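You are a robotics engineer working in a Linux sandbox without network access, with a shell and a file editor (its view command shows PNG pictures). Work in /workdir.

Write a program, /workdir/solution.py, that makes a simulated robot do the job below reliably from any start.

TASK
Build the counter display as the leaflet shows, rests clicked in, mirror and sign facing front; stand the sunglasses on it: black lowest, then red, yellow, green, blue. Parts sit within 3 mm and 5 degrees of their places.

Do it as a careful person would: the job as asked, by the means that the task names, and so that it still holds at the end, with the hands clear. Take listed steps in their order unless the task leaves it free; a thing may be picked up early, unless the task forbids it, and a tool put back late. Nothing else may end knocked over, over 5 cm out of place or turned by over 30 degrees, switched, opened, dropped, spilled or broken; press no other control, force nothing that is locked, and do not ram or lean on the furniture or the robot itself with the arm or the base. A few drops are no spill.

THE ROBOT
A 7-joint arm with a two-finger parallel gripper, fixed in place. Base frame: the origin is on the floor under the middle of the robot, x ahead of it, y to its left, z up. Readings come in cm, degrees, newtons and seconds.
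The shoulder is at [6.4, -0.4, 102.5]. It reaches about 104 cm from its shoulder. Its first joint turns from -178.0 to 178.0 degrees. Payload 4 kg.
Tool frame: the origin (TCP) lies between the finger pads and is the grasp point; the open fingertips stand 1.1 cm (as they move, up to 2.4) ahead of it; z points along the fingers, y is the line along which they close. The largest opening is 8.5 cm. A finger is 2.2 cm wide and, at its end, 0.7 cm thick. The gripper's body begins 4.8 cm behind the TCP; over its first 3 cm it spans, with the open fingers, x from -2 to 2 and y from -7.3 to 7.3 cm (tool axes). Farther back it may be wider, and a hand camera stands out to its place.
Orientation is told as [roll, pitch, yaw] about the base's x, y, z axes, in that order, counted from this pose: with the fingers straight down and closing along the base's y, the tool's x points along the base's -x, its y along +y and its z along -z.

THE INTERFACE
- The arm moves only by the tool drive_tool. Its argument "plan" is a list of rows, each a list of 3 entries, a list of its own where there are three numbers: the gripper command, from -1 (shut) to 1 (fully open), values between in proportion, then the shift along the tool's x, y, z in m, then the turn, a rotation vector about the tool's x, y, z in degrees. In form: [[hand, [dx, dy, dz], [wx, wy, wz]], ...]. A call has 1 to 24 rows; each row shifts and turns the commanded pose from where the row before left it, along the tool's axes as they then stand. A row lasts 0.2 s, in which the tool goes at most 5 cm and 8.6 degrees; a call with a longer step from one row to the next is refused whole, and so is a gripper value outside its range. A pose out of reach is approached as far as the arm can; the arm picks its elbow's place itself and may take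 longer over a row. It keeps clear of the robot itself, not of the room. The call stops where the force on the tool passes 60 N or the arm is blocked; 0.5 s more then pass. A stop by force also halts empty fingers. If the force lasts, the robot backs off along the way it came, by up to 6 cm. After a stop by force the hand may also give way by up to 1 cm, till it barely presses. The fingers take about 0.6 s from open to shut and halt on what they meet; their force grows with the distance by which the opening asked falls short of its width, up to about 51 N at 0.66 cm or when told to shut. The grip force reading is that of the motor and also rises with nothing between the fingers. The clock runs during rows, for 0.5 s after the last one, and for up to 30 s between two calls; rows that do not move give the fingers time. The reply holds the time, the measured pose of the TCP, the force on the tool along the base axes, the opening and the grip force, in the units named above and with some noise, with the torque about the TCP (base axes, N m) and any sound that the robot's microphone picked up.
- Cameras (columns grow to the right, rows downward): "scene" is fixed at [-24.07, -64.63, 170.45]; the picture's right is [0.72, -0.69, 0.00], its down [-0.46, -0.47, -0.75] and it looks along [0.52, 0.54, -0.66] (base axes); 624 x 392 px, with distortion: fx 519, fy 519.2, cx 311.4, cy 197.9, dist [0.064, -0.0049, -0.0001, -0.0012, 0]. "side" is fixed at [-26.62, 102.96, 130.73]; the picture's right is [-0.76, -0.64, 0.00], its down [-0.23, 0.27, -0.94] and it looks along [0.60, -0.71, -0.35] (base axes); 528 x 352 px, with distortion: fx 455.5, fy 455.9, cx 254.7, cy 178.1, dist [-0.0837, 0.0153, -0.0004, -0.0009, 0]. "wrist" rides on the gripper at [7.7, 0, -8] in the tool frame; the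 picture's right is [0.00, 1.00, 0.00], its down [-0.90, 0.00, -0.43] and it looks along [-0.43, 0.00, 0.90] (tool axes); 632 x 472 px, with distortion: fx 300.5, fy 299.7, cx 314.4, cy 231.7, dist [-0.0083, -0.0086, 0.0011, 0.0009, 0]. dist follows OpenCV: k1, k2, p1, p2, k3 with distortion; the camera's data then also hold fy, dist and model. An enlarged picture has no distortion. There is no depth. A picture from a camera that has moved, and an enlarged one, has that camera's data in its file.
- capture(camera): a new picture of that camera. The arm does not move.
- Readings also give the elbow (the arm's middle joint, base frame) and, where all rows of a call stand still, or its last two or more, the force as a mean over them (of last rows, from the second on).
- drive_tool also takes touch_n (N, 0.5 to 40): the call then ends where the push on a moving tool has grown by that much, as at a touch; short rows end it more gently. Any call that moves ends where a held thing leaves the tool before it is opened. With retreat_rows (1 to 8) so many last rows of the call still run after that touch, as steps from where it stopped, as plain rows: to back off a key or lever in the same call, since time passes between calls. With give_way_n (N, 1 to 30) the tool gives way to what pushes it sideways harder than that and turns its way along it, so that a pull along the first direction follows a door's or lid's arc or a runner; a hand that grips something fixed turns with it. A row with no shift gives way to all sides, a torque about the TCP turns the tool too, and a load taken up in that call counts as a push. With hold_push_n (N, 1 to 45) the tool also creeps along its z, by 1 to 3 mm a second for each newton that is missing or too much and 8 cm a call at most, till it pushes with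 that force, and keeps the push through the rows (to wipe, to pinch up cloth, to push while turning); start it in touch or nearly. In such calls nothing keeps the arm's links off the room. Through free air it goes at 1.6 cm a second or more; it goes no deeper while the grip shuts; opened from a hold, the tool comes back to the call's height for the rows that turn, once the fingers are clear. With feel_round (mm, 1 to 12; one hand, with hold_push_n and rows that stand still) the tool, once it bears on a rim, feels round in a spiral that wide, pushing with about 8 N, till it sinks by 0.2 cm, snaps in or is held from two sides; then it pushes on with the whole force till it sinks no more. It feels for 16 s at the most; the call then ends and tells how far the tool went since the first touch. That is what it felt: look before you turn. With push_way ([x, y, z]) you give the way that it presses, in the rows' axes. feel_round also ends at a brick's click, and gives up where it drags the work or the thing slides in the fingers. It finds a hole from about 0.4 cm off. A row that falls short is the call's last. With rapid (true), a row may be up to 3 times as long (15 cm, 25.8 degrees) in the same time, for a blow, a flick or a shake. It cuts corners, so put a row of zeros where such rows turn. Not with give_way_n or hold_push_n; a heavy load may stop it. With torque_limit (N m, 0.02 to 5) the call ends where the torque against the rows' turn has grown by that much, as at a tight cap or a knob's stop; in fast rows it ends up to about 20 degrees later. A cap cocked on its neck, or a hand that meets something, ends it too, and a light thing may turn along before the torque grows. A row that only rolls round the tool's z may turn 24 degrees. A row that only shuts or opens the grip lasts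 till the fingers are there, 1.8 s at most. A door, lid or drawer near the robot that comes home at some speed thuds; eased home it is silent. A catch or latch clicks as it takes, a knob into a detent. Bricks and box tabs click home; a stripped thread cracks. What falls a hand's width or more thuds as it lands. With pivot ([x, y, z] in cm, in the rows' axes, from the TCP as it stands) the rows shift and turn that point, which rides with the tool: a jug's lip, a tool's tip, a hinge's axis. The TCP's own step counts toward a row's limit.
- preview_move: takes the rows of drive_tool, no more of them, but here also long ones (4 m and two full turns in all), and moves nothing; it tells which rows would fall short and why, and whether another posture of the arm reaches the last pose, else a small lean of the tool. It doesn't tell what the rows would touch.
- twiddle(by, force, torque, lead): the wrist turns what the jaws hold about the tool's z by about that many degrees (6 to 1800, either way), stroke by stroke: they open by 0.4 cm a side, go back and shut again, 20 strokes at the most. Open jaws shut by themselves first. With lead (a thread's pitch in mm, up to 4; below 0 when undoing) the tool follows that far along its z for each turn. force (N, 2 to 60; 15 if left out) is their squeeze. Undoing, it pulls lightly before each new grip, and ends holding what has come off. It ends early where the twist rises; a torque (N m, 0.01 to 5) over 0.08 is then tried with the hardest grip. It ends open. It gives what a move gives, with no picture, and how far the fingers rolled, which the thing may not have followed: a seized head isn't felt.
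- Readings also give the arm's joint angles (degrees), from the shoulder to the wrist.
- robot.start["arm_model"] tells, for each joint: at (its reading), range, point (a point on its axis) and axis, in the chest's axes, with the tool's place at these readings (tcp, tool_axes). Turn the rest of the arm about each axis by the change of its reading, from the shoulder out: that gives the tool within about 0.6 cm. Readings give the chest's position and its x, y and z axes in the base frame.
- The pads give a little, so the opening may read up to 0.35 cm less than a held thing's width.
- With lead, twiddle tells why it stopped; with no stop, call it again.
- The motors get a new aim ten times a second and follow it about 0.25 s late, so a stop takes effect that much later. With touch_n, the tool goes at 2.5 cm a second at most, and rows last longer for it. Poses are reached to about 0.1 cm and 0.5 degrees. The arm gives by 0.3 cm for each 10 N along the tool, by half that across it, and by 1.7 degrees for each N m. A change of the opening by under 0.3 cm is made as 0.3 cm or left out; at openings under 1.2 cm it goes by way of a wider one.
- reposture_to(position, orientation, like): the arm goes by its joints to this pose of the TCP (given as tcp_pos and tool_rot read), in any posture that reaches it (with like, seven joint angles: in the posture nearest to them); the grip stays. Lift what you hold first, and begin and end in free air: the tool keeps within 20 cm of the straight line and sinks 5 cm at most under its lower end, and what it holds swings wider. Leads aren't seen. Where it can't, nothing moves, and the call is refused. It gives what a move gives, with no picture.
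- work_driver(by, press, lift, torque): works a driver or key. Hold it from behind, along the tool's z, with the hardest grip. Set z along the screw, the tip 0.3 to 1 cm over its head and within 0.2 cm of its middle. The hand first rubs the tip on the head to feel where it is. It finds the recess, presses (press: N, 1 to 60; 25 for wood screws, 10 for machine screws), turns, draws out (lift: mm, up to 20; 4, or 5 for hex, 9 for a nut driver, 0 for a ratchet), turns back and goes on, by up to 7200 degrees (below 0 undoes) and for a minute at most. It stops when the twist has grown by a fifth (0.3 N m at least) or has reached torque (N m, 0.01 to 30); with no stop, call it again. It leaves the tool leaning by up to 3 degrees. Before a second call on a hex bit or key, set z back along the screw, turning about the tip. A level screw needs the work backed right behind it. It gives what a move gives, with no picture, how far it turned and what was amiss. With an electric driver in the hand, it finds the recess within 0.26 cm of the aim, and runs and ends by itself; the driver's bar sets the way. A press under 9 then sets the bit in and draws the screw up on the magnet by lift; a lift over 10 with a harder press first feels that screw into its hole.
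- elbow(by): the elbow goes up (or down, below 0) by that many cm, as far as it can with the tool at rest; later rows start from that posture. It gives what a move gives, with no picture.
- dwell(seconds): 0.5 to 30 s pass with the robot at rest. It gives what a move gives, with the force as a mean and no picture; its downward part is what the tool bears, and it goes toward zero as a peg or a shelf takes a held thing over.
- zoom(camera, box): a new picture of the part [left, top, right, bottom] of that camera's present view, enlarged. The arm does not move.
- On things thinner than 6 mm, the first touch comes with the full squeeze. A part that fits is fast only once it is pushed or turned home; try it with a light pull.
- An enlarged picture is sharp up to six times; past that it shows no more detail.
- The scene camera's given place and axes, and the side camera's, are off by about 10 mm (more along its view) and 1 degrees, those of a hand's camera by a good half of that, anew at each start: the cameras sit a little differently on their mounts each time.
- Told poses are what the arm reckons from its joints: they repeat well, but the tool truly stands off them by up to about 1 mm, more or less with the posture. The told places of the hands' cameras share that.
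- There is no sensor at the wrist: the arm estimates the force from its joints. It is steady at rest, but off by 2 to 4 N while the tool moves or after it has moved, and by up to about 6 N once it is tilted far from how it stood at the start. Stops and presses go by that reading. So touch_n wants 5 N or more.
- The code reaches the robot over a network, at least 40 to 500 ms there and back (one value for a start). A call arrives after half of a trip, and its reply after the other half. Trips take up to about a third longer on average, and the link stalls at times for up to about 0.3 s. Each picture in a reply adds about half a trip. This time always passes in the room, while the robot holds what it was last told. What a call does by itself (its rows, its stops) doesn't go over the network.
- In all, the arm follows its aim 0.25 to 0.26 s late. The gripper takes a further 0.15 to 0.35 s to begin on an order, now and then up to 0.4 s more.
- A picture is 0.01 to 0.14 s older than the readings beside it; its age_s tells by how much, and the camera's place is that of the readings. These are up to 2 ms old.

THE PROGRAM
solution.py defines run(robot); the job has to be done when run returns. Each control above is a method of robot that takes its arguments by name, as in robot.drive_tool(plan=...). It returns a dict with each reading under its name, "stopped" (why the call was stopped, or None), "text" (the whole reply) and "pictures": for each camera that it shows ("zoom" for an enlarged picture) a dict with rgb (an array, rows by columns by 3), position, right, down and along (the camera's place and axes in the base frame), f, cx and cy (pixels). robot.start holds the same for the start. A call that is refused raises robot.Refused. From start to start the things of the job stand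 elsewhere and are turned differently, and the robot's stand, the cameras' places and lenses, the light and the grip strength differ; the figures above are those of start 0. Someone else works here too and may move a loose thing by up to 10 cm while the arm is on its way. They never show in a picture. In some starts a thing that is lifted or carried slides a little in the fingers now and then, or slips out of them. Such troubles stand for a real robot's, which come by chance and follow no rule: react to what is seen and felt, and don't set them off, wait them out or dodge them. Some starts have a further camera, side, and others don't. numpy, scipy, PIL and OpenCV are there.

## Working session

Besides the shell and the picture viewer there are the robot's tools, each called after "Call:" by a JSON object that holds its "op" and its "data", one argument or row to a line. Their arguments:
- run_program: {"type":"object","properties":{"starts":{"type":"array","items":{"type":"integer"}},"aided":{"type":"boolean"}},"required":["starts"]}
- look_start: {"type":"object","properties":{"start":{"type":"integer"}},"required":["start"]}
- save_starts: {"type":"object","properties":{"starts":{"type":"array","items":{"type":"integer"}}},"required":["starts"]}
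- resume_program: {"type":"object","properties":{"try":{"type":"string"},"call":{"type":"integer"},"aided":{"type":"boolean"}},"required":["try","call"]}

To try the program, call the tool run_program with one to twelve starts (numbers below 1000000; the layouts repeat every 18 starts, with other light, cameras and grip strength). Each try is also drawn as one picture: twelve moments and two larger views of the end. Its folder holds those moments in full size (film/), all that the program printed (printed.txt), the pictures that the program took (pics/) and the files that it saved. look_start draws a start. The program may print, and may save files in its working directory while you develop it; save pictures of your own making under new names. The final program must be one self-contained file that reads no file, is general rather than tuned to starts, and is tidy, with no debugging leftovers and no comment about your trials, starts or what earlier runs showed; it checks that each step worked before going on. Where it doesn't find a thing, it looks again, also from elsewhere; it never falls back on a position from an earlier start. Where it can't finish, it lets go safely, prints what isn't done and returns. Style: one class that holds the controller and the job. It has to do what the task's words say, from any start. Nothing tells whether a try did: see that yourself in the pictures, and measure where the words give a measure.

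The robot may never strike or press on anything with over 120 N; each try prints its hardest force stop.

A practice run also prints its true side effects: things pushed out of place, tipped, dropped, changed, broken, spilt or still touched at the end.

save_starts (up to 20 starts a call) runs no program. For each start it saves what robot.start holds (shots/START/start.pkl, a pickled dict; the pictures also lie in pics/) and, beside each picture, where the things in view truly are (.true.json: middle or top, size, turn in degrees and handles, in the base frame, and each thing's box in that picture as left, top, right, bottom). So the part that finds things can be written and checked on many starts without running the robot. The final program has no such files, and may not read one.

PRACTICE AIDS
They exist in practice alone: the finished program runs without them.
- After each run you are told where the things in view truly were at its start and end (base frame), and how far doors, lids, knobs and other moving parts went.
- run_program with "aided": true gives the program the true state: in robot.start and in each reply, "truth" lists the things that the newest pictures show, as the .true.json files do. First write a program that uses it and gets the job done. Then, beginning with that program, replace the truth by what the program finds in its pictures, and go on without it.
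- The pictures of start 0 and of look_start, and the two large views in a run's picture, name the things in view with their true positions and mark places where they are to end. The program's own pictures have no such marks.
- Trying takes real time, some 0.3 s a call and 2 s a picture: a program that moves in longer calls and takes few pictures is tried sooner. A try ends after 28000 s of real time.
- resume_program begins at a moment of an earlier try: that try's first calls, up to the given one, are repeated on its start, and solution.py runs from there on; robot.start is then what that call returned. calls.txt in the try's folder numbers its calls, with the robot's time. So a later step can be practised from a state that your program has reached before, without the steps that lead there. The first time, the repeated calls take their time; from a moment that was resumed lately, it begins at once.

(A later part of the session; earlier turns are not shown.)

```bash
cd /workdir && sed -n 260,640p src/e_job.py | head -c 29000
```

```text
            ways = flipped(shape, found.pose)
            poses = [shift(0, 0, 0.4) @ found.pose @ about(shape.pivot, turn(axis, angle))
                     for axis in "xyz" for angle in (-18, 18)]
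            poses += [pose @ about(shape.spine, turn("y", angle)) for pose in ways[:2] for angle in (-80, -45, 45, 80)]
            poses += [found.pose @ shift(0, slide) for slide in (-0.6, 0.6)]
            best = max(self.leaning(views, part, poses + ways), key=evidence)
            if evidence(best) < evidence(found) + 0.05 * found.count:
                break
            found = best
        return found

    def search(self, views, missing):
        """Looks for parts of one sort that lie flat on the tray or the base and, unless they show
        beyond doubt, for those that lean. The likeliest pose of those is kept as a hunch."""
        part, shape, tried = missing[0], missing[0].shape, np.zeros((0, 4, 4))
        views = [unexplained(view, self.things(self.held), self.solids()) for view in views]
        finds = [] if part.hunch is None else self.leaning(views, part, flipped(shape, part.hunch))
        for floor, below in ((self.tray.pose, [self.tray]), (self.base.pose @ BASE_SEAT, [self.tray, self.base])):
            standing = self.solids(*below)[len(self.room):]
            finds += [self.sighting(views, part, guess, FLAT_PLAY, 0.6)
                      for stance in part.kind.stances
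                      for guess in flat_guesses(views, floor, shape, stance, standing, len(missing) + 3)]
            if self.adopt(views, missing, finds, 0.66):
                return
        for least in (0.6, 0.5, 0, 0):
            guesses = loose_guesses(views, self.tray.pose, shape, np.concatenate([self.solids(), tried]))
            if not len(tried):
                part.hunch = guesses[0]
            tried = np.concatenate([tried, grown(guesses[0] @ shape.solids, 0.5)])
            finds += self.leaning(views, part, [pose for guess in guesses for pose in flipped(shape, guess)])
            finds.sort(key=evidence)
            finds[-2:] = [self.improved(views, part, found) for found in finds[-2:]]
            if self.adopt(views, missing, finds, least):
                part.hunch = part.pose
                return

    def credible(self, views, part, found):
        """Tells whether a fit shows a part that isn't known yet and that rests on something."""
        others = [other.pose @ other.shape.solids for other in self.things(self.tray, self.base, self.held)
                  if other.place is None or other.name == part.name]
        filled = filling(views, part.shape, found.pose, self.solids(self.tray)[len(self.room):])
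        body = (found.pose @ part.shape.solids)[None]
        return (filled > 0.45 and self.borne_out(part, found, max(1.2 - filled, 0.45))
                and clearance(body, np.concatenate(others + [self.room]))[0] > -0.4
                and clearance(body, self.solids())[0] < 0.7)

    def adopt(self, views, missing, finds, least):
        """Takes the best finds for the missing parts, and tells whether none is missing any more."""
        for found in sorted(finds, key=evidence, reverse=True):
            if missing and found.support > least and self.credible(views, missing[-1], found):
                part = missing.pop()
                found = self.settled(views, part, self.improved(views, part, found))
                part.pose = self.right_way_round(views, part, found.pose)
        return not missing

    def settled(self, views, part, found):
        """A part that has room to lie flat where it is seen, and ground under its middle, lies flat."""
        stance = max(part.kind.stances, key=lambda stance: stance[2, :3] @ found.pose[2, :3])
        ground, solids = levelled(found.pose @ inverse(stance)), self.solids(part)
        for height in (self.tray.pose[2, 3], self.base.pose[2, 3] + BASE_HEIGHT):
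            ground[:3, 3] = *apply(found.pose, centre_of(part.shape))[:2], height
            carried = hidden(*apply(ground, [(0, 0, 0.2), (0, 0, -0.3)])[:, None], solids, 0.2)[0]
            if carried and clearance((shift(0, 0, 0.2) @ ground @ stance @ part.shape.solids)[None], solids)[0] > 0:
                flat = max((self.sighting(views, part, ground @ turn("z", flip) @ stance, FLAT_PLAY, 0.6)
                            for flip in (0, 180)), key=evidence)
                return flat if flat.support > found.support - 0.1 else found
        return found

    def right_way_round(self, views, part, pose):
        """The outlines of the sign and the mirror don't tell their fronts from their backs. They are
        taken not to have swapped ends in falling, and the sign's front is told by its colour."""
        def teal_in_front(pose):
            solids, total = np.concatenate([self.solids(part), pose @ part.shape.solids]), 0.0
            for view, side in itertools.product(views, (-1, 1)):
                points = apply(pose, list(itertools.product([0.16 * side], range(-6, 7), (0.5, 1.7, 2.9))))
                total -= side * (tint_at(view, points[visible(view, points, solids)], TINTS["teal"]) - 0.35).sum()
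            return total

        if part.name not in ("sign", "mirror"):
            return pose
        last = self.tray.pose if part.last is None else part.last
        ways = flipped(part.shape, pose)[:2 if part.name == "mirror" else 4]
        return max((way for way in ways if way[:3, 1] @ last[:3, 1] >= 0), key=teal_in_front)

    def track_group(self, views, members):
        """Fits things that stand level and move as one to the pictures. Tells whether they are seen."""
        frame = members[0].pose
        shapes = [moved(member.shape, inverse(frame) @ member.pose) for member in members]
        cover = self.solids(*members)
        near, wide = (stiffness((play, play, 0.06, 0.03, 0.03, 1.5 * play)) for play in (0.25, 1.5))
        found = fit(views, shapes, frame, near, cover, 0.5)
        if found.support < 0.62:
            finds = [found, fit(views, shapes, frame, wide, cover, 2.0)]
            finds += [fit(views, shapes, found.pose @ shift(x, y), near, cover, 0.4)
                      for x, y in ((0, 0.6), (0, -0.6), (0.6, 0), (-0.6, 0))]
            best = best_of(finds)
            found = best if best.support > found.support + 0.05 else found
        if found.support < 0.4 or found.count < 30:
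            return False
        for member in members:
            member.pose = levelled(found.pose) @ inverse(frame) @ member.pose
        return True

    def track_display(self, view, hosts, without):
        """Fits the base with all that stands on it to a picture, and then the hosts one by one."""
        if self.track_group([view], [self.base] + [part for part in self.built.values() if part is not without]):
            for host in hosts:
                found = fit([view], [host.shape], host.pose, stiffness(host.kind.slack), self.solids(host), 0.3)
                if found.support > 0.4:
                    host.pose = found.pose

    def track_held(self, views):
        """Fits the held part to the pictures: it may have slid along the pads or turned between them."""
        part, pose, solids = self.held, self.pose_of(self.held), self.solids(self.held)
        give = 3 if part.name == "glasses" else 1
        tight, loose, wide = (
            stiffness((slide, 0.06 * give, slide / 2, 0.7 * give, twisting, 0.7 * give), inverse(part.pose))
            for slide, twisting in ((0.07, 1), (0.6, 5), (1.5, 10)))
        found = fit(views, [part.shape], pose, tight, solids, 0.3)
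        slid = fit(views, [part.shape], pose, loose, solids, 1.0)
        if slid.support > found.support + 0.04:
            found = slid
        if found.support < 0.4:
            far = hunt(views, part.shape, pose, wide, solids)
            if far.support > found.support + 0.15 and self.borne_out(part, far, 0.5):
                found = far
        if found.support < 0.3 or found.count < 20:
            return False
        self.put(part, found.pose)
        return True

    # ------------------------------------------------------------------------ planning

    def hosts(self, place):
        """The parts that carry the part of this place."""
        name, number = place
        if name in ("rest", "glasses"):
            return [self.built["shelf", number]]
        return [self.built["side", side] for side in (0, 1)] if name in ("shelf", "mirror") else []

    def seat(self, place):
        """Where the part of this place belongs."""
        name, number = place
        if name == "side":
            return self.base.pose @ BASE_SEAT @ shift(0.9, (8.2, -8.2)[number], -1.1)
        if name == "sign":
            return self.base.pose @ BASE_SEAT @ shift(-13.4, 0, -1.1)
        if name in ("rest", "glasses"):
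            return self.hosts(place)[0].pose @ shift(-0.1 if name == "rest" else -0.49, 0, 0.9)
        point = (12, 0, 14.8) if name == "mirror" else (STEP_RUN * number - 10.6, 0, STEP_RISE * number + 2.7)
        left, right = (apply(side.pose, point) for side in self.hosts(place))
        return shift(*(left + right) / 2) @ turn("z", np.degrees(np.arctan2(*(left - right)[:2] * (-1, 1))))

    def tool_for(self, part, pose, grip, tilt, placing):
        """The tool's pose in the frame of the part at this pose. A part that is set in tilts with the
        hand; one that is taken tilts as far as its holder lets it, and the pads make up the rest."""
        if placing:
            return about((0, 0, part.kind.nose), turn("y", -tilt)) @ grip.pose
        play = min(tilt, part.kind.play) if erect(pose) else 0
        return turn("y", -play) @ about(grip.contact, turn("y", play - tilt)) @ grip.pose

    def righted(self, grip, tilt):
        """Where a tilted hand, with the grip loosened, has pushed the part upright."""
        return shift(0.2 * (tilt > 3)) @ about(grip.contact, turn("y", -tilt)) @ grip.pose

    def access(self, part, pose, tilts=(0,), placing=False):
        """For each grip of the part at this pose: what it costs to have the hand there
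        (infinite where it can't be), and the tilt to use."""
        known, obstacles = part.kind, self.solids(part)
        choices = list(itertools.product(known.grips, tilts))
        tools = pose @ np.array([self.tool_for(part, pose, *choice, placing) for choice in choices])
        pushed = placing and part.name == "mirror"
        last = pose @ np.array([self.righted(*choice) for choice in choices]) if pushed else tools
        rise = known.entry + 0.5 if placing else known.lift
        poses = np.stack([tools, shift(0, 0, rise) @ tools, last, last @ shift(0, 0, -2)], 1)
        room, _, roll = (value.reshape(-1, 4) for value in self.posture(poses.reshape(-1, 4, 4)))
        costs = (np.tile(np.subtract(tilts, tilts[0]), len(known.grips)) ** 2 / (30 if placing else 12)
                 + np.maximum(1 - room[:, :2].min(1), 0) + np.maximum(np.abs(roll[:, 0]) - 160, 0) / 8)
        costs[(room[:, :2].min(1) < 0) | (tools[:, 2, 2] > 0.02)] = np.inf
        costs += 40 * np.maximum(tools[:, 2, 2] + 0.2, 0)
        wrists = tools[:, :2, 3] - (self.hand_length + 5) * tools[:, :2, 2] - self.shoulder[:2]
        costs += np.maximum(30 - np.linalg.norm(wrists, axis=1), 0) / 2
        sizes = np.array([(grip.width, grip.play if placing else grip.spread) for grip, _ in choices])
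        for width, extra in np.unique(sizes, axis=0):
            chosen = (sizes == (width, extra)).all(1) & np.isfinite(costs)
            if chosen.any():
                bodies = poses[chosen].reshape(-1, 1, 4, 4) @ hand_boxes(width + extra)
                fingers, rest = (clearance(body, obstacles, 0.8).reshape(-1, 4).min(1)
                                 for body in (bodies[:, :4], bodies[:, 4:]))
                shut = clearance(tools[chosen, None] @ hand_boxes(width)[:4], obstacles, 0.8)
                tight = 15 * np.maximum(0.25 - np.minimum(fingers, shut + 0.1), 0) + 25 * (0.8 - rest) ** 2
                costs[chosen] += np.where((fingers < 0.03) | (rest < 0.15) | (shut < 0.02), np.inf, tight)
        costs = costs.reshape(len(known.grips), -1)
        return costs.min(1), np.array(tilts)[costs.argmin(1)]

    def stages(self, part):
        """Ways to set a part down to grip it anew: the pose in which it is let go, and the one in
        which it ends. It can go into a holder, onto a free spot or over the end of a ledge; a shelf
        can also be let go on a slant, to drop upright."""
        known, obstacles = part.kind, self.standing(self.tray.pose[2, 3], part)
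        middle = (0.6 * (part.name == "side"), 0, 0)
        poses = [home @ about(middle, turn("z", flip)) for home in self.free_homes(part)
                 for flip in ((0, 180) if part.name in ("rest", "side") else (0,))]
        for ledge, flip, stance in itertools.product(LEDGES, (0, 180), known.stances):
            pose = self.tray.pose @ ledge @ turn("z", flip) @ stance
            if part.name != "rest" and clearance((shift(0, 0, 0.3) @ pose @ part.shape.solids)[None], obstacles)[0] > 0:
                poses.append(pose)
        spots = [self.tray.pose @ shift(x, y, 0) for x in range(-15, 10, 3) for y in (25, 29, 33)]
        spots.sort(key=lambda spot: difference(spot, self.tray.pose @ shift(-3, 29))[0])
        drops = []
        for yaw, stance in itertools.product(range(0, 360, 45), known.stances):
            lying = np.array(spots) @ turn("z", yaw) @ stance
            gaps = clearance(lying[:, None] @ part.shape.solids, obstacles, 4.0)
            if gaps.max() > 0.5:
                pose = lying[np.argmax(gaps.round(1))]
                drops.append((shift(0, 0, 0.25) @ pose, pose))
                if part.name == "shelf" and stance[2, 2] > 0.9:
                    drops += [(pose @ about((1.5 * side, 0, 0), turn("y", 50 * side)), pose) for side in (-1, 1)]
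        return [(pose, pose) for pose in poses] + drops

    def blocked(self, place, part):
        """Tells whether another loose part lies where this one is to go."""
        body = shift(0, 0, 0.5) @ self.seat(place) @ part.shape.solids
        return any(clearance(body[None], other.pose @ other.shape.solids)[0] < -0.1
                   for other in self.things(self.tray, self.base, part) if other.place is None)

    def plan(self, part, place, staged):
        """The first move of the cheapest way to bring a part to its place, or None."""
        known = part.kind
        own = np.array([grip.cost + 6 * sum(grip is other for other in part.failed) for grip in known.grips])
        taking, pick_tilts = self.access(part, part.pose, known.pick_tilts if erect(part.pose) else known.slants)
        placing, place_tilts = self.access(part, self.seat(place), known.place_tilts, True)
        if self.blocked(place, part):
            placing += np.inf
        stages = self.stages(part) if staged else []
        setting = np.array([placing + [0 if grip.final else 25 for grip in known.grips]]
                           + [self.access(part, pose, placing=True)[0] for pose, _ in stages])
        onward = np.r_[0, np.full(len(stages), np.inf)]
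        if stages:
            retaking = np.array([self.access(part, pose)[0] for _, pose in stages])
            for _ in range(3):
                onward[1:] = ((own + retaking[:, None] + setting).min(2) + 12 + onward).min(1)
        totals = own + taking + setting + onward[:, None]
        index, grip = np.unravel_index(np.argmin(totals), totals.shape)
        if not np.isfinite(totals[index, grip]):
            return None
        move = Record(part=part, grip=known.grips[grip], cost=totals[index, grip], pick_tilt=pick_tilts[grip],
                      place=place, place_tilt=place_tilts[grip])
        if index:
            move.place, move.place_tilt, (move.stage, move.outcome) = None, 0, stages[index - 1]
        return move

    def in_the_way(self, part):
        """Tells whether a part reaches into the room that the display takes."""
        room = self.base.pose @ boxes((-14.5, 14.5, -10, 10, 0, 30))
        return clearance((part.pose @ part.shape.solids)[None], room)[0] < 0

    def improvise(self, part):
        """Adds to the usual grips some that can take the part where it lies."""
        usual = KINDS[part.name]
        downward = [grip for grip in usual.grips if (part.pose @ grip.pose)[2, 2] < 0]
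        part.kind = altered(usual, grips=varied(downward or usual.grips, usual.shape, self.random))
        costs = self.access(part, part.pose)[0]
        part.kind.grips = usual.grips + [part.kind.grips[index] for index in np.argsort(costs)[:30]]

    def candidates(self, place):
        """The parts that might go to this place."""
        name, number = place
        return [self.built[place]] if place in self.built else [
            part for part in self.parts if part.name == name and part.place is None
            and part.pose is not None and part.colour in (None, GLASSES_ORDER[number])]

    def choose(self, place):
        """The best next move toward filling a place: straight there if that can be done well, else by
        way of a stage. A part that has fallen onto the display comes first, since the next one might
        shut it in."""
        parts = self.candidates(place)
        fallen = [part for part in parts if self.in_the_way(part)]
        for group, way in itertools.product((fallen, parts), ("straight", "staged", "improvised")):
            for part in group if way == "improvised" else ():
                self.improvise(part)
            moves = [move for move in (self.plan(part, place, way != "straight") for part in group) if move]
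            best = min(moves, key=lambda move: move.cost, default=None)
            if best and (way != "straight" or best.grip.final):
                return best
        return None

    # ------------------------------------------------------------------------ handling

    def approach(self, move):
        """Brings the open fingers round the part, as long as it is seen to be where it was. A hand
        that closes upward would see the part edge on, so it looks from higher up."""
        part, grip, expected = move.part, move.grip, move.part.pose
        hold = self.tool_for(part, expected, grip, move.pick_tilt, False)
        edge_on = abs((expected @ hold)[2, 1]) > 0.8
        self.opening = grip.width + grip.spread
        if not self.travel(self.eased(shift(0, 0, 9 * edge_on) @ expected @ hold @ shift(0, 0, -5.5))):
            self.doubt = self.tool[:3, 3]
            return False
        if not self.recognise([self.look_at(part, expected)], part, [expected], 0.7):
            self.doubt = part.pose[:3, 3]
            part.failed.append(grip)
            return False
        if max(np.divide(difference(expected, part.pose), (0.6, 5))) > 1:
            return False
        goal, free = part.pose @ hold, self.force
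        if edge_on:
            self.travel(self.eased(goal @ shift(0, 0, -5.5)))
        if self.follow([self.eased(goal @ shift(0, 0, -back)) for back in (4.5, 2.5, 0)], pace=0.8, touch_n=9):
            self.settle(goal)
        self.unload(free)
        if difference(self.tool, goal)[0] < 0.45 and (edge_on or self.in_place(part)):
            return True
        self.back_off(move)
        return False

    def in_place(self, part):
        """Tells whether a part that lies free is still between the fingers."""
        if any(difference(part.pose, self.tray.pose @ home)[0] < 1 for home in part.kind.homes) or part.place:
            return True
        expected = part.pose
        return (self.recognise([self.look_at(part, expected)], part, [expected])
                and max(np.divide(difference(expected, part.pose), (0.5, 5))) < 1)

    def pick(self, move):
        """Takes the part and draws it clear. Tells whether it is in the hand."""
        part, grip = move.part, move.grip
        if not self.approach(move):
            return False
        move.origin = part.pose
        if grip.sink:
            self.follow([self.aim @ shift(0, 0, grip.sink)], pace=0.3, touch_n=6)
        self.set_opening(0.0)
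        askew = 0 if erect(part.pose) else abs(move.pick_tilt) / 30
        if 0.5 * grip.width < self.width < 1.2 * grip.width + 0.15 + askew:
            self.take_over(part, grip)
            if self.draw_out(part):
                return True
        self.release(grip.width + min(grip.spread, 1.1))
        self.back_off(move)
        return False

    def draw_out(self, part):
        """Draws the held part clear of where it stood. A tilted hand can wedge a plate in its slot,
        so it eases a part that sticks across that slot."""
        def pulled(aside, rise):
            goal = self.eased(shift(aside, 0, rise) @ start)
            if self.follow([goal], pace=0.5, touch_n=14):
                self.aim = goal
            return self.tool[2, 3] > goal[2, 3] - 0.35 or self.hand_empty()

        start = self.aim
        return any(pulled(aside, 0.6) and pulled(aside, part.kind.lift) for aside in (0, 0.2, 0.4, 0.6, 0.3, -0.2))

    def back_off(self, move):
        """Gives up a grip that has not worked."""
        move.part.failed.append(move.grip)
        self.doubt = move.part.pose[:3, 3]
        self.withdraw()

    def hand_empty(self):
        return self.width < 0.12

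    def take_over(self, part, grip):
        """Counts the part as held: flat between the pads, and along them where it was seen."""
        offset = untwist(inverse(self.tool) @ self.pose_of(part) @ grip.pose)
        self.held, part.pose = part, twist(offset * (1, 0, 1, 0, 1, 0)) @ inverse(grip.pose)
        self.built.pop(part.place, None)
        part.place = None

    def release(self, opening):
        part = self.held
        if part:
            pose, self.held = self.pose_of(part), None
            self.put(part, pose)
        self.set_opening(opening)

    def withdraw(self):
        """Draws the open fingers back along themselves."""
        self.follow([self.eased(self.aim @ shift(0, 0, -back)) for back in (2.5, 5)], pace=0.8, touch_n=12)
```

```bash
cd /workdir && head -90 runs/060_start78/log.txt | cut -c1-220
```

```text
MOVE t916 c510 mirror 0 from [14.49 -30.14 3.59 | 55.8 -81.1 -55.1] grip 0.3 [ 0.   -2.84 10.27] dir [ 0.    0.21 -0.98] cam [-0. -1. -0.] tilts -18 8 cost 31.3 
   v1 t922 c512 q [ -40   44    1  131 -122   67   72] w 2.28
   seen mirror False 0.16/0.08 250 [-0.02 0.04 0.38 | 1.3 -0.4 0.2] 
   picked False w 2.28 F [2.  1.4 0.7]
   v2 t934 c517 q [-26  57  -5  29 -18  97  21] w 2.28
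   v3 t936 c519 q [ -8  20   5 112 -27  19  36] w 2.28
   v4 t939 c521 q [24 48 31 52  0 80 -2] w 2.28
   TRAY True 0.35 2982 [-0.01 0.01 0.05 | 0.0 0.0 -0.0]
  stock not mirror False 0.19/0.08 603 [-0.01 -0.11 0.19 | -0.7 0.4 -0.3] 
  stock not mirror False 0.17/0.03 394 [0.26 -0.13 -0.00 | 0.0 -0.0 0.1] 
  search mirror   v4 15s [24.91 -29.91 -0.82 | -0.9 -71.1 0.7]  hunch[24.91 -29.91 -0.82 | -0.9 -71.1 0.7]
STOCK True 3 v4
  stock mirror  [24.91 -29.91 -0.82 | -0.9 -71.1 0.7] 
   v5 t959 c523 q [-19  66   8  25 -30  93  22] w 2.28
   v6 t962 c525 q [  5  38  22  94 -39  28  41] w 2.28
   v7 t964 c527 q [ 22  61  42  46 -14  76   4] w 2.28
  search mirror  close v7 8s [24.87 -29.89 -0.78 | -0.2 -71.1 0.2]  hunch[24.91 -29.91 -0.82 | -0.9 -71.1 0.7]
NO MOVE ('mirror', 0)
DRAG mirror True [-0. -2.  0.] calls 527 530
   v8 t992 c533 q [-23  59  16  27 -38  96  25] w 0.0
   v9 t994 c535 q [  6  27  28 103 -47  29  53] w 0.0
   v10 t997 c537 q [ 20  60  46  31 -17  91   5] w 0.0
   TRAY True 0.36 2796 [-0.03 0.01 0.01 | 0.0 0.0 0.1]
  stock not glasses False 0.13/0.10 585 [0.07 0.04 0.17 | 0.6 -0.3 -0.1] 
STOCK True 3 v10
  stock glasses yellow [8.73 -25.18 -0.04 | 0.0 4.4 -0.2] 
NO MOVE ('mirror', 0)
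DRAG mirror True [-0. -4.  0.] calls 537 540
   v11 t1027 c543 q [-20  58  20  27 -37  96  25] w 0.0
   v12 t1029 c545 q [  4  28  29 102 -48  30  56] w 0.0
   v13 t1032 c547 q [ 18  59  46  31 -17  90   7] w 0.0
   TRAY True 0.42 2759 [0.03 0.01 -0.02 | 0.0 0.0 -0.0]
  stock not mirror False 0.35/0.02 578 [0.11 0.11 -0.39 | -0.0 -0.6 -0.1] 
  stock not mirror False 0.06/0.03 388 [-0.07 0.10 0.00 | 0.0 -0.1 -0.3] 
  search mirror   v13 15s [25.53 -35.44 -0.77 | -0.0 -73.3 -0.1]  hunch[25.53 -35.44 -0.77 | -0.0 -73.3 -0.1]
STOCK True 3 v13
  stock mirror  [25.53 -35.44 -0.77 | -0.0 -73.3 -0.1] 
   v14 t1051 c549 q [-11  57  26  45 -38  79  32] w 0.0
   v15 t1053 c551 q [ -2  39  21  99 -63  24  70] w 0.0
   v16 t1058 c554 q [11 58 21 45  4 74  0] w 0.0
  search mirror  close v16 7s [25.50 -35.43 -0.77 | -0.3 -72.3 0.2]  hunch[25.53 -35.44 -0.77 | -0.0 -73.3 -0.1]
MOVE t1058 c554 mirror 0 from [25.50 -35.43 -0.77 | -0.3 -72.3 0.2] grip 0.3 [ 0.   -7.8  10.25] dir [ 0.  0. -1.] cam [0. 1. 0.] tilts -12 8 cost 20.4 
   v17 t1077 c557 q [ -13   44   23  112 -132   50 -125] w 2.28
   seen mirror True 0.79/0.56 241 [0.00 -0.15 0.03 | -0.0 -0.1 -0.1] 
   picked True w 0.29 F [ 0.6  1.5 -1.1]
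   ! t1101.9 [72.26, 7.41, 117.14] [1.1, 0.6, 0.4] w 0.29 ['out of reach, approached as far as the arm can: row 3 (row 3: joint 7 at it']
   ! t1104.0 [72.08, 7.5, 116.98] [0.4, -0.2, 0.4] w 0.29 ['out of reach, approached as far as the arm can: row 2 (row 2: joint 7 at it']
   v18 t1104 c574 q [  -5   56 -107   27  -84 -110  175] w 0.29
   disp True 0.73 727 [-0.05 -0.01 -0.01 | 0.0 0.0 -0.2]
   far scene 0.72 912 [-0.02 -0.    0.02]
   far side 0.75 407 [-0.1  -0.07 -0.01]
   held True 0.37/0.05 0.48/0.06 376  [0.15 -2.12 -0.95 | -7.1 0.1 -0.4] 
   ! t1105.8 [72.0, 7.55, 116.88] [0.7, 0.4, 0.3] w 0.29 ['out of reach, approached as far as the arm can: row 2 (row 2: joint 7 at it']
   ! t1107.9 [71.92, 7.68, 116.75] [0.1, 0.3, 0.2] w 0.29 ['out of reach, approached as far as the arm can: row 2 (row 2: joint 7 at it']
   v19 t1108 c584 q [  -6   56 -107   29  -84 -110  176] w 0.29
   disp True 0.72 823 [-0.02 0.03 -0.01 | 0.0 0.0 -0.0]
   far scene 0.71 967 [-0.02 -0.    0.03]
   far side 0.75 402 [-0.13 -0.06 -0.01]
   held True 0.50/0.07 0.50/0.05 300  [-0.25 -0.17 -0.10 | -0.7 1.1 0.1] 
   ! t1110.8 [71.7, 7.53, 115.74] [1.4, 0.2, 0.8] w 0.29 ['out of reach, approached as far as the arm can: row 8 (row 8: joint 7 at it']
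   threaded True left -0.43 F [0.9 2.4 0.8] lat [  0.11 -11.9 ]
   v20 t1156 c599 q [  -9   65 -113   39  -91 -105  175] w 1.2
   disp True 0.73 884 [-0.01 -0.05 0.04 | 0.0 0.0 0.0]
   far scene 0.68 1172 [-0.   -0.05  0.02]
   far side 0.72 312 [-0.08 -0.1  -0.01]
   seated None 0.14/0.07 453 [-0.30 0.02 0.07 | -0.1 3.3 -0.9] 
   ! t1162.8 [67.15, 17.52, 108.04] [-0.1, 1.6, 1.4] w 1.2 ['out of reach, approached as far as the arm can: row 1']
   v21 t1163 c604 q [  -9   46  -43   44 -170  -85  159] w 1.2
   v22 t1165 c606 q [   4   27  -40   86 -134  -53  121] w 1.2
   v23 t1167 c608 q [  31   53  -25   27 -132 -104  146] w 1.2
   far scene 0.67 1172 [-0.   -0.05  0.03]
   far side 0.73 631 [-0.1  -0.11 -0.03]
   seated None 0.31/0.15 904 [-1.67 -0.65 0.43 | -5.1 21.3 -2.0] 
   v24 t1197 c615 q [  3  42   2  60 -24  73   4] w 1.2
   v25 t1199 c617 q [ 57  26  34 105   1  24 -30] w 1.2
   v26 t1202 c619 q [ 42  57  29  31  -4  94 -24] w 1.2
   TRAY True 0.72 5622 [0.03 0.01 0.03 | 0.0 0.0 -0.0]
  stock not mirror False 0.00/0.00 33 [0.00 0.00 0.00 | 0.0 0.0 -0.0] 
  search mirror   v26 37s None  hunch[13.23 -8.14 2.35 | -55.9 -73.9 -102.4]
STOCK False 3 v26
  stock mirror  None 
   v27 t1235 c621 q [ -9  57   4  52 -42  78  21] w 1.2
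   v28 t1236 c623 q [-12  51   1  70 -48  63  32] w 1.2
   ! t1242.2 [71.99, 21.84, 93.85] [-0.3, -0.1, 2.6] w 1.15 ['stopped in row 3: the arm was blocked (hand on something outside); the comm']
   v29 t1242 c626 q [ 35  62  28  30  -2  88 -20] w 1.15
  search mirror  close v29 27s [3.93 -0.46 1.24 | 111.0 85.8 110.6]  hunch[3.93 -0.46 1.24 | 111.0 85.8 110.6]
   v30 t1272 c628 q [ 10  20  15  72 -27  84   4] w 1.2
   v31 t1275 c630 q [ 64   8  20  95  22  63 -51] w 1.2
   v32 t1277 c632 q [ 50  39  19  40   8 104 -32] w 1.2
   disp True 0.76 1650 [0.01 -0.01 -0.09 | 0.0 0.0 0.0]
```

```bash
cd /workdir && cat src/d_ctl.py
```

```text
# ---------------------------------------------------------------------------- the job


class DisplayBuilder:
    """Drives the arm, keeps track of the parts by sight, and builds the display."""

    def __init__(self, robot):
        self.robot = robot
        self.heard = ""
        self.read(robot.start)
        self.opening = self.width
        self.arm = robot.start["arm_model"]
        self.chest = shift(*robot.start["chest position"])
        self.chest[:3, :3] = np.array(robot.start["chest axes"]).T
        points = apply(self.chest, self.arm["point"])
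        self.shoulder = np.r_[points[0, :2], points[1, 2]]
        self.upper_arm = np.linalg.norm(points[3] - points[1])
        self.forearm = np.linalg.norm(points[5] - points[3])
        self.hand_length = np.linalg.norm(apply(self.chest, self.arm["tcp"]) - points[5])
        self.cameras = {name: Record(name=name, told=camera_pose(picture), mount=np.eye(4), wood=None,
                                     f=picture["f"], centre=np.array([picture["cx"], picture["cy"]]),
                                     size=np.array(picture["rgb"].shape[1::-1]))
                        for name, picture in robot.start["pictures"].items()}
        self.wrist = self.cameras.pop("wrist")
        self.wrist_seat = inverse(self.tool) @ self.wrist.told
        self.tray, self.base = Record(shape=TRAY, pose=None), Record(shape=BASE, pose=None)
        self.room = np.zeros((0, 4, 4))
        self.parts = []
        for name, number in PLACES:
            colour = GLASSES_ORDER[number] if name == "glasses" else None
            shape = Record(**vars(KINDS[name].shape))
            if colour:
                shape.tint, shape.body = TINTS[colour], TINTS[colour] + shape.body
            self.parts.append(Record(name=name, colour=colour, kind=KINDS[name], shape=shape,
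                                     pose=None, last=None, hunch=None, place=None, sits=False, clicked=False,
                                     failed=[]))
        self.held = None
        self.built = {}
        self.doubt = None
        self.random = np.random.default_rng(0)

    # ------------------------------------------------------------------------ the arm

    def read(self, reply):
        """Takes over the readings of a reply. Out of contact, the tool is where it is aimed."""
        self.tool = shift(*reply["tcp_pos"])
        self.tool[:3, :3] = Rotation.from_euler("xyz", reply["tool_rot"], degrees=True).as_matrix()
        self.aim = self.tool = self.tool @ DOWN
        self.width = reply["width"]
        self.force = np.array(reply["force"])
        self.joints = np.array(reply["joint angles"])
        self.elbow = np.array(reply["elbow"])
        self.stopped = reply.get("stopped")
        lines = reply.get("text", "").splitlines()
        self.fell_short = any(line.startswith("out of reach") for line in lines)
        self.heard += " ".join(line for line in lines if line.startswith("heard"))

    def posture(self, poses):
        """For tool poses, with the elbow up: the room left before the arm's limits (negative
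        where it can't get there), the wrist's bend and the last joint's angle."""
        poses = np.array(poses)
        way = poses[:, :3, 2]
        span = poses[:, :3, 3] - self.hand_length * way - self.shoulder
        length = np.linalg.norm(span, axis=1, keepdims=True)
        ahead = span / length
        up = (0, 0, 1) - ahead * ahead[:, 2:]
        up /= np.linalg.norm(up, axis=1, keepdims=True)
        near = (length ** 2 + self.upper_arm ** 2 - self.forearm ** 2) / (2 * length)
        elbow = near * ahead + np.sqrt(np.maximum(self.upper_arm ** 2 - near ** 2, 0)) * up
        forward = (elbow * span)[:, :2].sum(1) / np.linalg.norm(span[:, :2], axis=1)
        forearm = span - elbow
        forearm /= np.linalg.norm(forearm, axis=1, keepdims=True)
        bend = np.degrees(np.arccos(np.clip((forearm * way).sum(1), -1, 1)))
        roll = np.degrees(np.arctan2((forearm * poses[:, :3, 1]).sum(1),
                                     (forearm * poses[:, :3, 0]).sum(1)))
        room = np.min([self.upper_arm + self.forearm - 0.7 - length[:, 0], length[:, 0] - 27,
                       (112 - bend) / 2, (bend - 12) / 2, forward - 3], axis=0)
        return room, bend, roll

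    def eased(self, pose):
        """The pose, leaned about the TCP just enough to be in reach."""
        if self.posture([pose])[0][0] >= 0:
            return pose
        out = pose[:3, 3] - self.shoulder
        axis = np.cross(out, (0, 0, 1)) / np.linalg.norm(out[:2])
        angles = np.radians(sorted(np.arange(-40, 60, 0.5), key=abs))
        poses = np.tile(pose, (len(angles), 1, 1))
        poses[:, :3, :3] = Rotation.from_rotvec(angles[:, None] * axis).as_matrix() @ pose[:3, :3]
        too_flat = poses[:, 2, 2] > max(pose[2, 2], -0.5) + 1e-6
        return poses[np.argmax(np.minimum(self.posture(poses)[0], 0) - 100 * too_flat)]

    def run_rows(self, poses, **guards):
        """Leads the tool through the poses, one row each. Tells whether it went all the way."""
        grip = float(np.clip(self.opening / 4.25 - 1, -1, 1))
        poses = list(poses) + [poses[-1]]
        for first in range(0, len(poses), 24):
            batch = poses[first:first + 24]
            steps = [inverse(a) @ b for a, b in zip([self.aim] + batch, batch)]
            plan = [[grip, (step[:3, 3] / 100).tolist(), np.degrees(rotation_vector(step)).tolist()]
                    for step in steps]
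            self.read(self.robot.drive_tool(plan=plan, **guards))
            if self.stopped or self.fell_short:
                return False
            if first + 24 < len(poses):
                self.aim = batch[-1]
        return True

    def follow(self, path, pace=4.0, **guards):
        """Goes along a path of poses at this pace (cm a row), starting and ending gently."""
        path = [self.aim] + list(path)
        costs = [max(distance, angle / 1.8) for distance, angle in map(difference, path, path[1:])]
        marks = np.r_[0, np.cumsum(costs)]
        stops, done = [], 0.0
        while done < marks[-1] - 1e-6 or not stops:
            done = min(marks[-1], done + min(pace, 1.2 + done, 0.8 + (marks[-1] - done) / 2))
            stops.append(done)
        poses = []
        for stop in stops:
            index = int(np.clip(np.searchsorted(marks, stop) - 1, 0, len(costs) - 1))
            share = (stop - marks[index]) / costs[index] if costs[index] > 1e-9 else 1.0
            start, end = path[index], path[index + 1]
            pose = start @ spin(rotation_vector(inverse(start) @ end) * share)
            pose[:3, 3] = start[:3, 3] + (end[:3, 3] - start[:3, 3]) * share
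            poses.append(pose)
        return self.run_rows(poses, **guards)

    def settle(self, pose):
        """Takes out what is left between the tool and a pose that it has been sent to."""
        for _ in range(2):
            distance, angle = difference(self.tool, pose)
            if distance < 0.07 and angle < 0.3:
                break
            self.follow([pose], pace=1.0)

    def set_opening(self, opening):
        aim, self.opening = self.aim, opening
        if self.run_rows([aim]):
            self.aim = aim

    def joints_for(self, pose):
        """Joint angles that put the tool at this pose with the elbow up."""
        span = pose[:3, 3] - self.hand_length * pose[:3, 2] - self.shoulder
        _, bend, roll = self.posture([pose])
        length, a, b = np.linalg.norm(span), self.upper_arm, self.forearm
        lift = np.arccos(span[2] / length) - np.arccos((a * a + length ** 2 - b * b) / (2 * a * length))
        fold = np.pi - np.arccos((a * a + b * b - length ** 2) / (2 * a * b))
        return np.array([np.degrees(np.arctan2(span[1], span[0])), np.degrees(lift), 0,
                         np.degrees(fold), 0, bend[0], np.clip(roll[0], -170, 170)])

    def twisted(self):
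        """Tells whether the wrist is bent backward or far aside, or the elbow has swung out."""
        return self.joints[5] < 0 or np.abs(self.joints[[2, 4]]).max() > 80

    def straighten(self):
        """Lifts the hand high over the work, and there turns it upright, with the elbow up and the
        wrist unwound."""
        height = self.shoulder[2] + 14
        self.follow([self.eased(shift(0, 0, rise) @ self.aim)
                     for rise in np.linspace(0, max(height - self.tool[2, 3], 0), 12)[1:]])
        x, y = self.tool[:2, 3] - self.shoulder[:2]
        bearing = np.clip(np.degrees(np.arctan2(y, x)), -45, 45)
        for swing, radius in itertools.product((bearing, 0), (42, 52)):
            pose = shift(*self.shoulder[:2], height) @ turn("z", swing) @ shift(radius) @ turn("z", 180)
            with contextlib.suppress(self.robot.Refused):
                return self.read(self.robot.reposture_to(
                    position=pose[:3, 3].tolist(), orientation=[0, 0, float(swing % 360 - 180)],
                    like=self.joints_for(pose @ DOWN).tolist()))

    def raise_elbow(self):
        """The elbow sags to one side as the hand turns; this brings it back up."""
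        sag = self.shoulder[2] + self.upper_arm * np.cos(np.radians(self.joints_for(self.tool)[1])) - self.elbow[2]
        if sag > 2.5:
            with contextlib.suppress(self.robot.Refused):
                self.read(self.robot.elbow(by=float(sag)))

    def lift(self, height, **guards):
        return self.follow([self.eased(shift(0, 0, height) @ self.aim)], **guards)

    def unload(self, free):
        """Backs off until the tool bears no more than it did in free air."""
        for _ in range(4):
            load = self.force[2] - free[2]
            if load < 3.5:
                break
            self.lift((load - 1) / 24, pace=0.5)

    # ------------------------------------------------------------------------ the room

    def pose_of(self, thing):
        """A thing's pose is kept in the tool's frame while it is held."""
        return self.tool @ thing.pose if thing is self.held else thing.pose

    def put(self, thing, pose):
        thing.pose = inverse(self.tool) @ pose if thing is self.held else pose

    def things(self, *without):
        """All things whose place is known, but for some."""
        return [thing for thing in [self.tray, self.base] + self.parts
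                if thing.pose is not None and all(thing is not other for other in without)]

    def solids(self, *without):
        return np.concatenate([self.room] + [self.pose_of(thing) @ thing.shape.solids
                                             for thing in self.things(*without)])

    def standing(self, level, *without):
        """The solids that rise above this level."""
        solids = self.solids(*without)
        return solids[solids[:, 2, 3] + np.abs(solids[:, 2, :3]).sum(1) > level + 0.2]

    def gaps(self, poses, limit=2.0):
        """How far the hand, and what it holds, would be from everything else at these poses."""
        body = hand_boxes(max(self.width, self.opening))
        if self.held:
            body = np.concatenate([body, self.held.pose @ self.held.shape.solids])
        return clearance(np.array(poses)[:, None] @ body, self.solids(self.held), limit)

    def route(self, goal, height, back):
        """A path to the goal: up to a height, drawn back toward the robot, across, and down."""
        corners = [self.aim]
        for pose in (self.aim, goal):
            if height or back:
                corners.append(shift(-back, 0, max(height - pose[2, 3], 0)) @ pose)
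        corners.append(goal)
        best = None
        for extra in (0, 1, -1):
            path = []
            for index, (start, end) in enumerate(zip(corners, corners[1:])):
                turns = extra if index == len(corners) // 2 - 1 else 0
                distance, angle = difference(start, end)
                count = int(max(distance / 1.5, (angle + 360 * abs(turns)) / 5)) + 1
                path += glide(start, end, np.arange(1, count + 1) / count, turns)
            path = [self.eased(pose) for pose in path[:-1]] + [goal]
            roll = np.unwrap(np.r_[self.joints[6], self.posture([self.aim] + path)[2]], period=360)[1:]
            strain = np.abs(np.diff(roll)).sum() + 3 * max(abs(roll[-1]) - 165, 0)
            strain += 1000 * (np.abs(roll[1:]).max() > max(200, abs(roll[0]) + 5))
            if best is None or strain < best[0]:
                best = strain, path
            if strain < 120:
                break
        return best[1]

    def clear_route(self, goal):
        """The shortest of some routes to the goal that keeps clear of the room."""
        ends = self.gaps([self.aim, goal])
        floor = (goal if self.tray.pose is None else self.tray.pose)[2, 3]
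        low = max(self.aim[2, 3], goal[2, 3])
        choices = [(0, 0)] + sorted(((max(low, floor + 10) + rise, back) for rise in (0, 4, 9, 15, 22, 30)
                                     for back in (0, 6, 14)), key=lambda choice: choice[0] + 0.7 * choice[1])
        best = None
        for height, back in choices:
            path = self.route(goal, height, back)
            points = np.array(path)[:, :3, 3]
            wanted = np.minimum(ends[0] + 0.15 * np.linalg.norm(points - self.aim[:3, 3], axis=1),
                                ends[1] + 0.15 * np.linalg.norm(points - goal[:3, 3], axis=1))
            spare = (self.gaps(path) - np.minimum(wanted - 0.15, 1.8)).min()
            spare = min(spare, self.posture(path)[0].min() + 0.5)
            if best is None or spare > best[0]:
                best = spare, path
            if spare >= 0:
                break
        return best[1]

    def travel(self, goal):
        """Goes to the goal, from a fresh posture if the arm gets stuck. Tells whether it is there."""
        arrived = self.follow(self.clear_route(goal))
        if self.fell_short and (self.twisted() or abs(self.joints[6]) > 172):
            self.straighten()
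            arrived = self.follow(self.clear_route(goal))
        if arrived and self.gaps([goal])[0] > 1:
            self.raise_elbow()
        if arrived and max(np.divide(difference(self.tool, goal), (0.3, 1.0))) > 1:
            arrived = self.follow([goal])
        return arrived

    # ------------------------------------------------------------------------ looking

    def look(self, points=None, margin=1.0, camera=None):
        """A picture, from the hand's camera if no other is named, enlarged to these points."""
        camera = camera or self.wrist
        body = self.tool @ grown(hand_boxes(self.width), 0.15)
        if camera is self.wrist:
            place, body = self.tool @ self.wrist_seat, body[:13]
        else:
            joints = [self.shoulder - (0, 0, 30), self.shoulder, self.elbow,
                      apply(self.tool, (0, 0, -self.hand_length))]
            place = camera.told
            body = np.concatenate([body] + [beam(*ends, 5.5) for ends in zip(joints, joints[1:])])
        size = camera.size
        low, extent = np.zeros(2), size.astype(float)
        if points is not None:
            pixels, depth = project(Record(pose=place @ camera.mount, **vars(camera)), np.reshape(points, (-1, 3)))
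            border = (margin * camera.f / depth)[:, None]
            first = np.clip((pixels - border).min(0), 0, size)
            last = np.clip((pixels + border).max(0), 0, size)
            extent = size * np.clip(((last - first) / size).max(), 0.18, 1)
            low = np.clip((first + last - extent) / 2, 0, size - extent)
        box = np.r_[low, low + extent].round().astype(int).tolist()
        return make_view(self.robot.zoom(camera=camera.name, box=box)["pictures"]["zoom"], camera, body)
```

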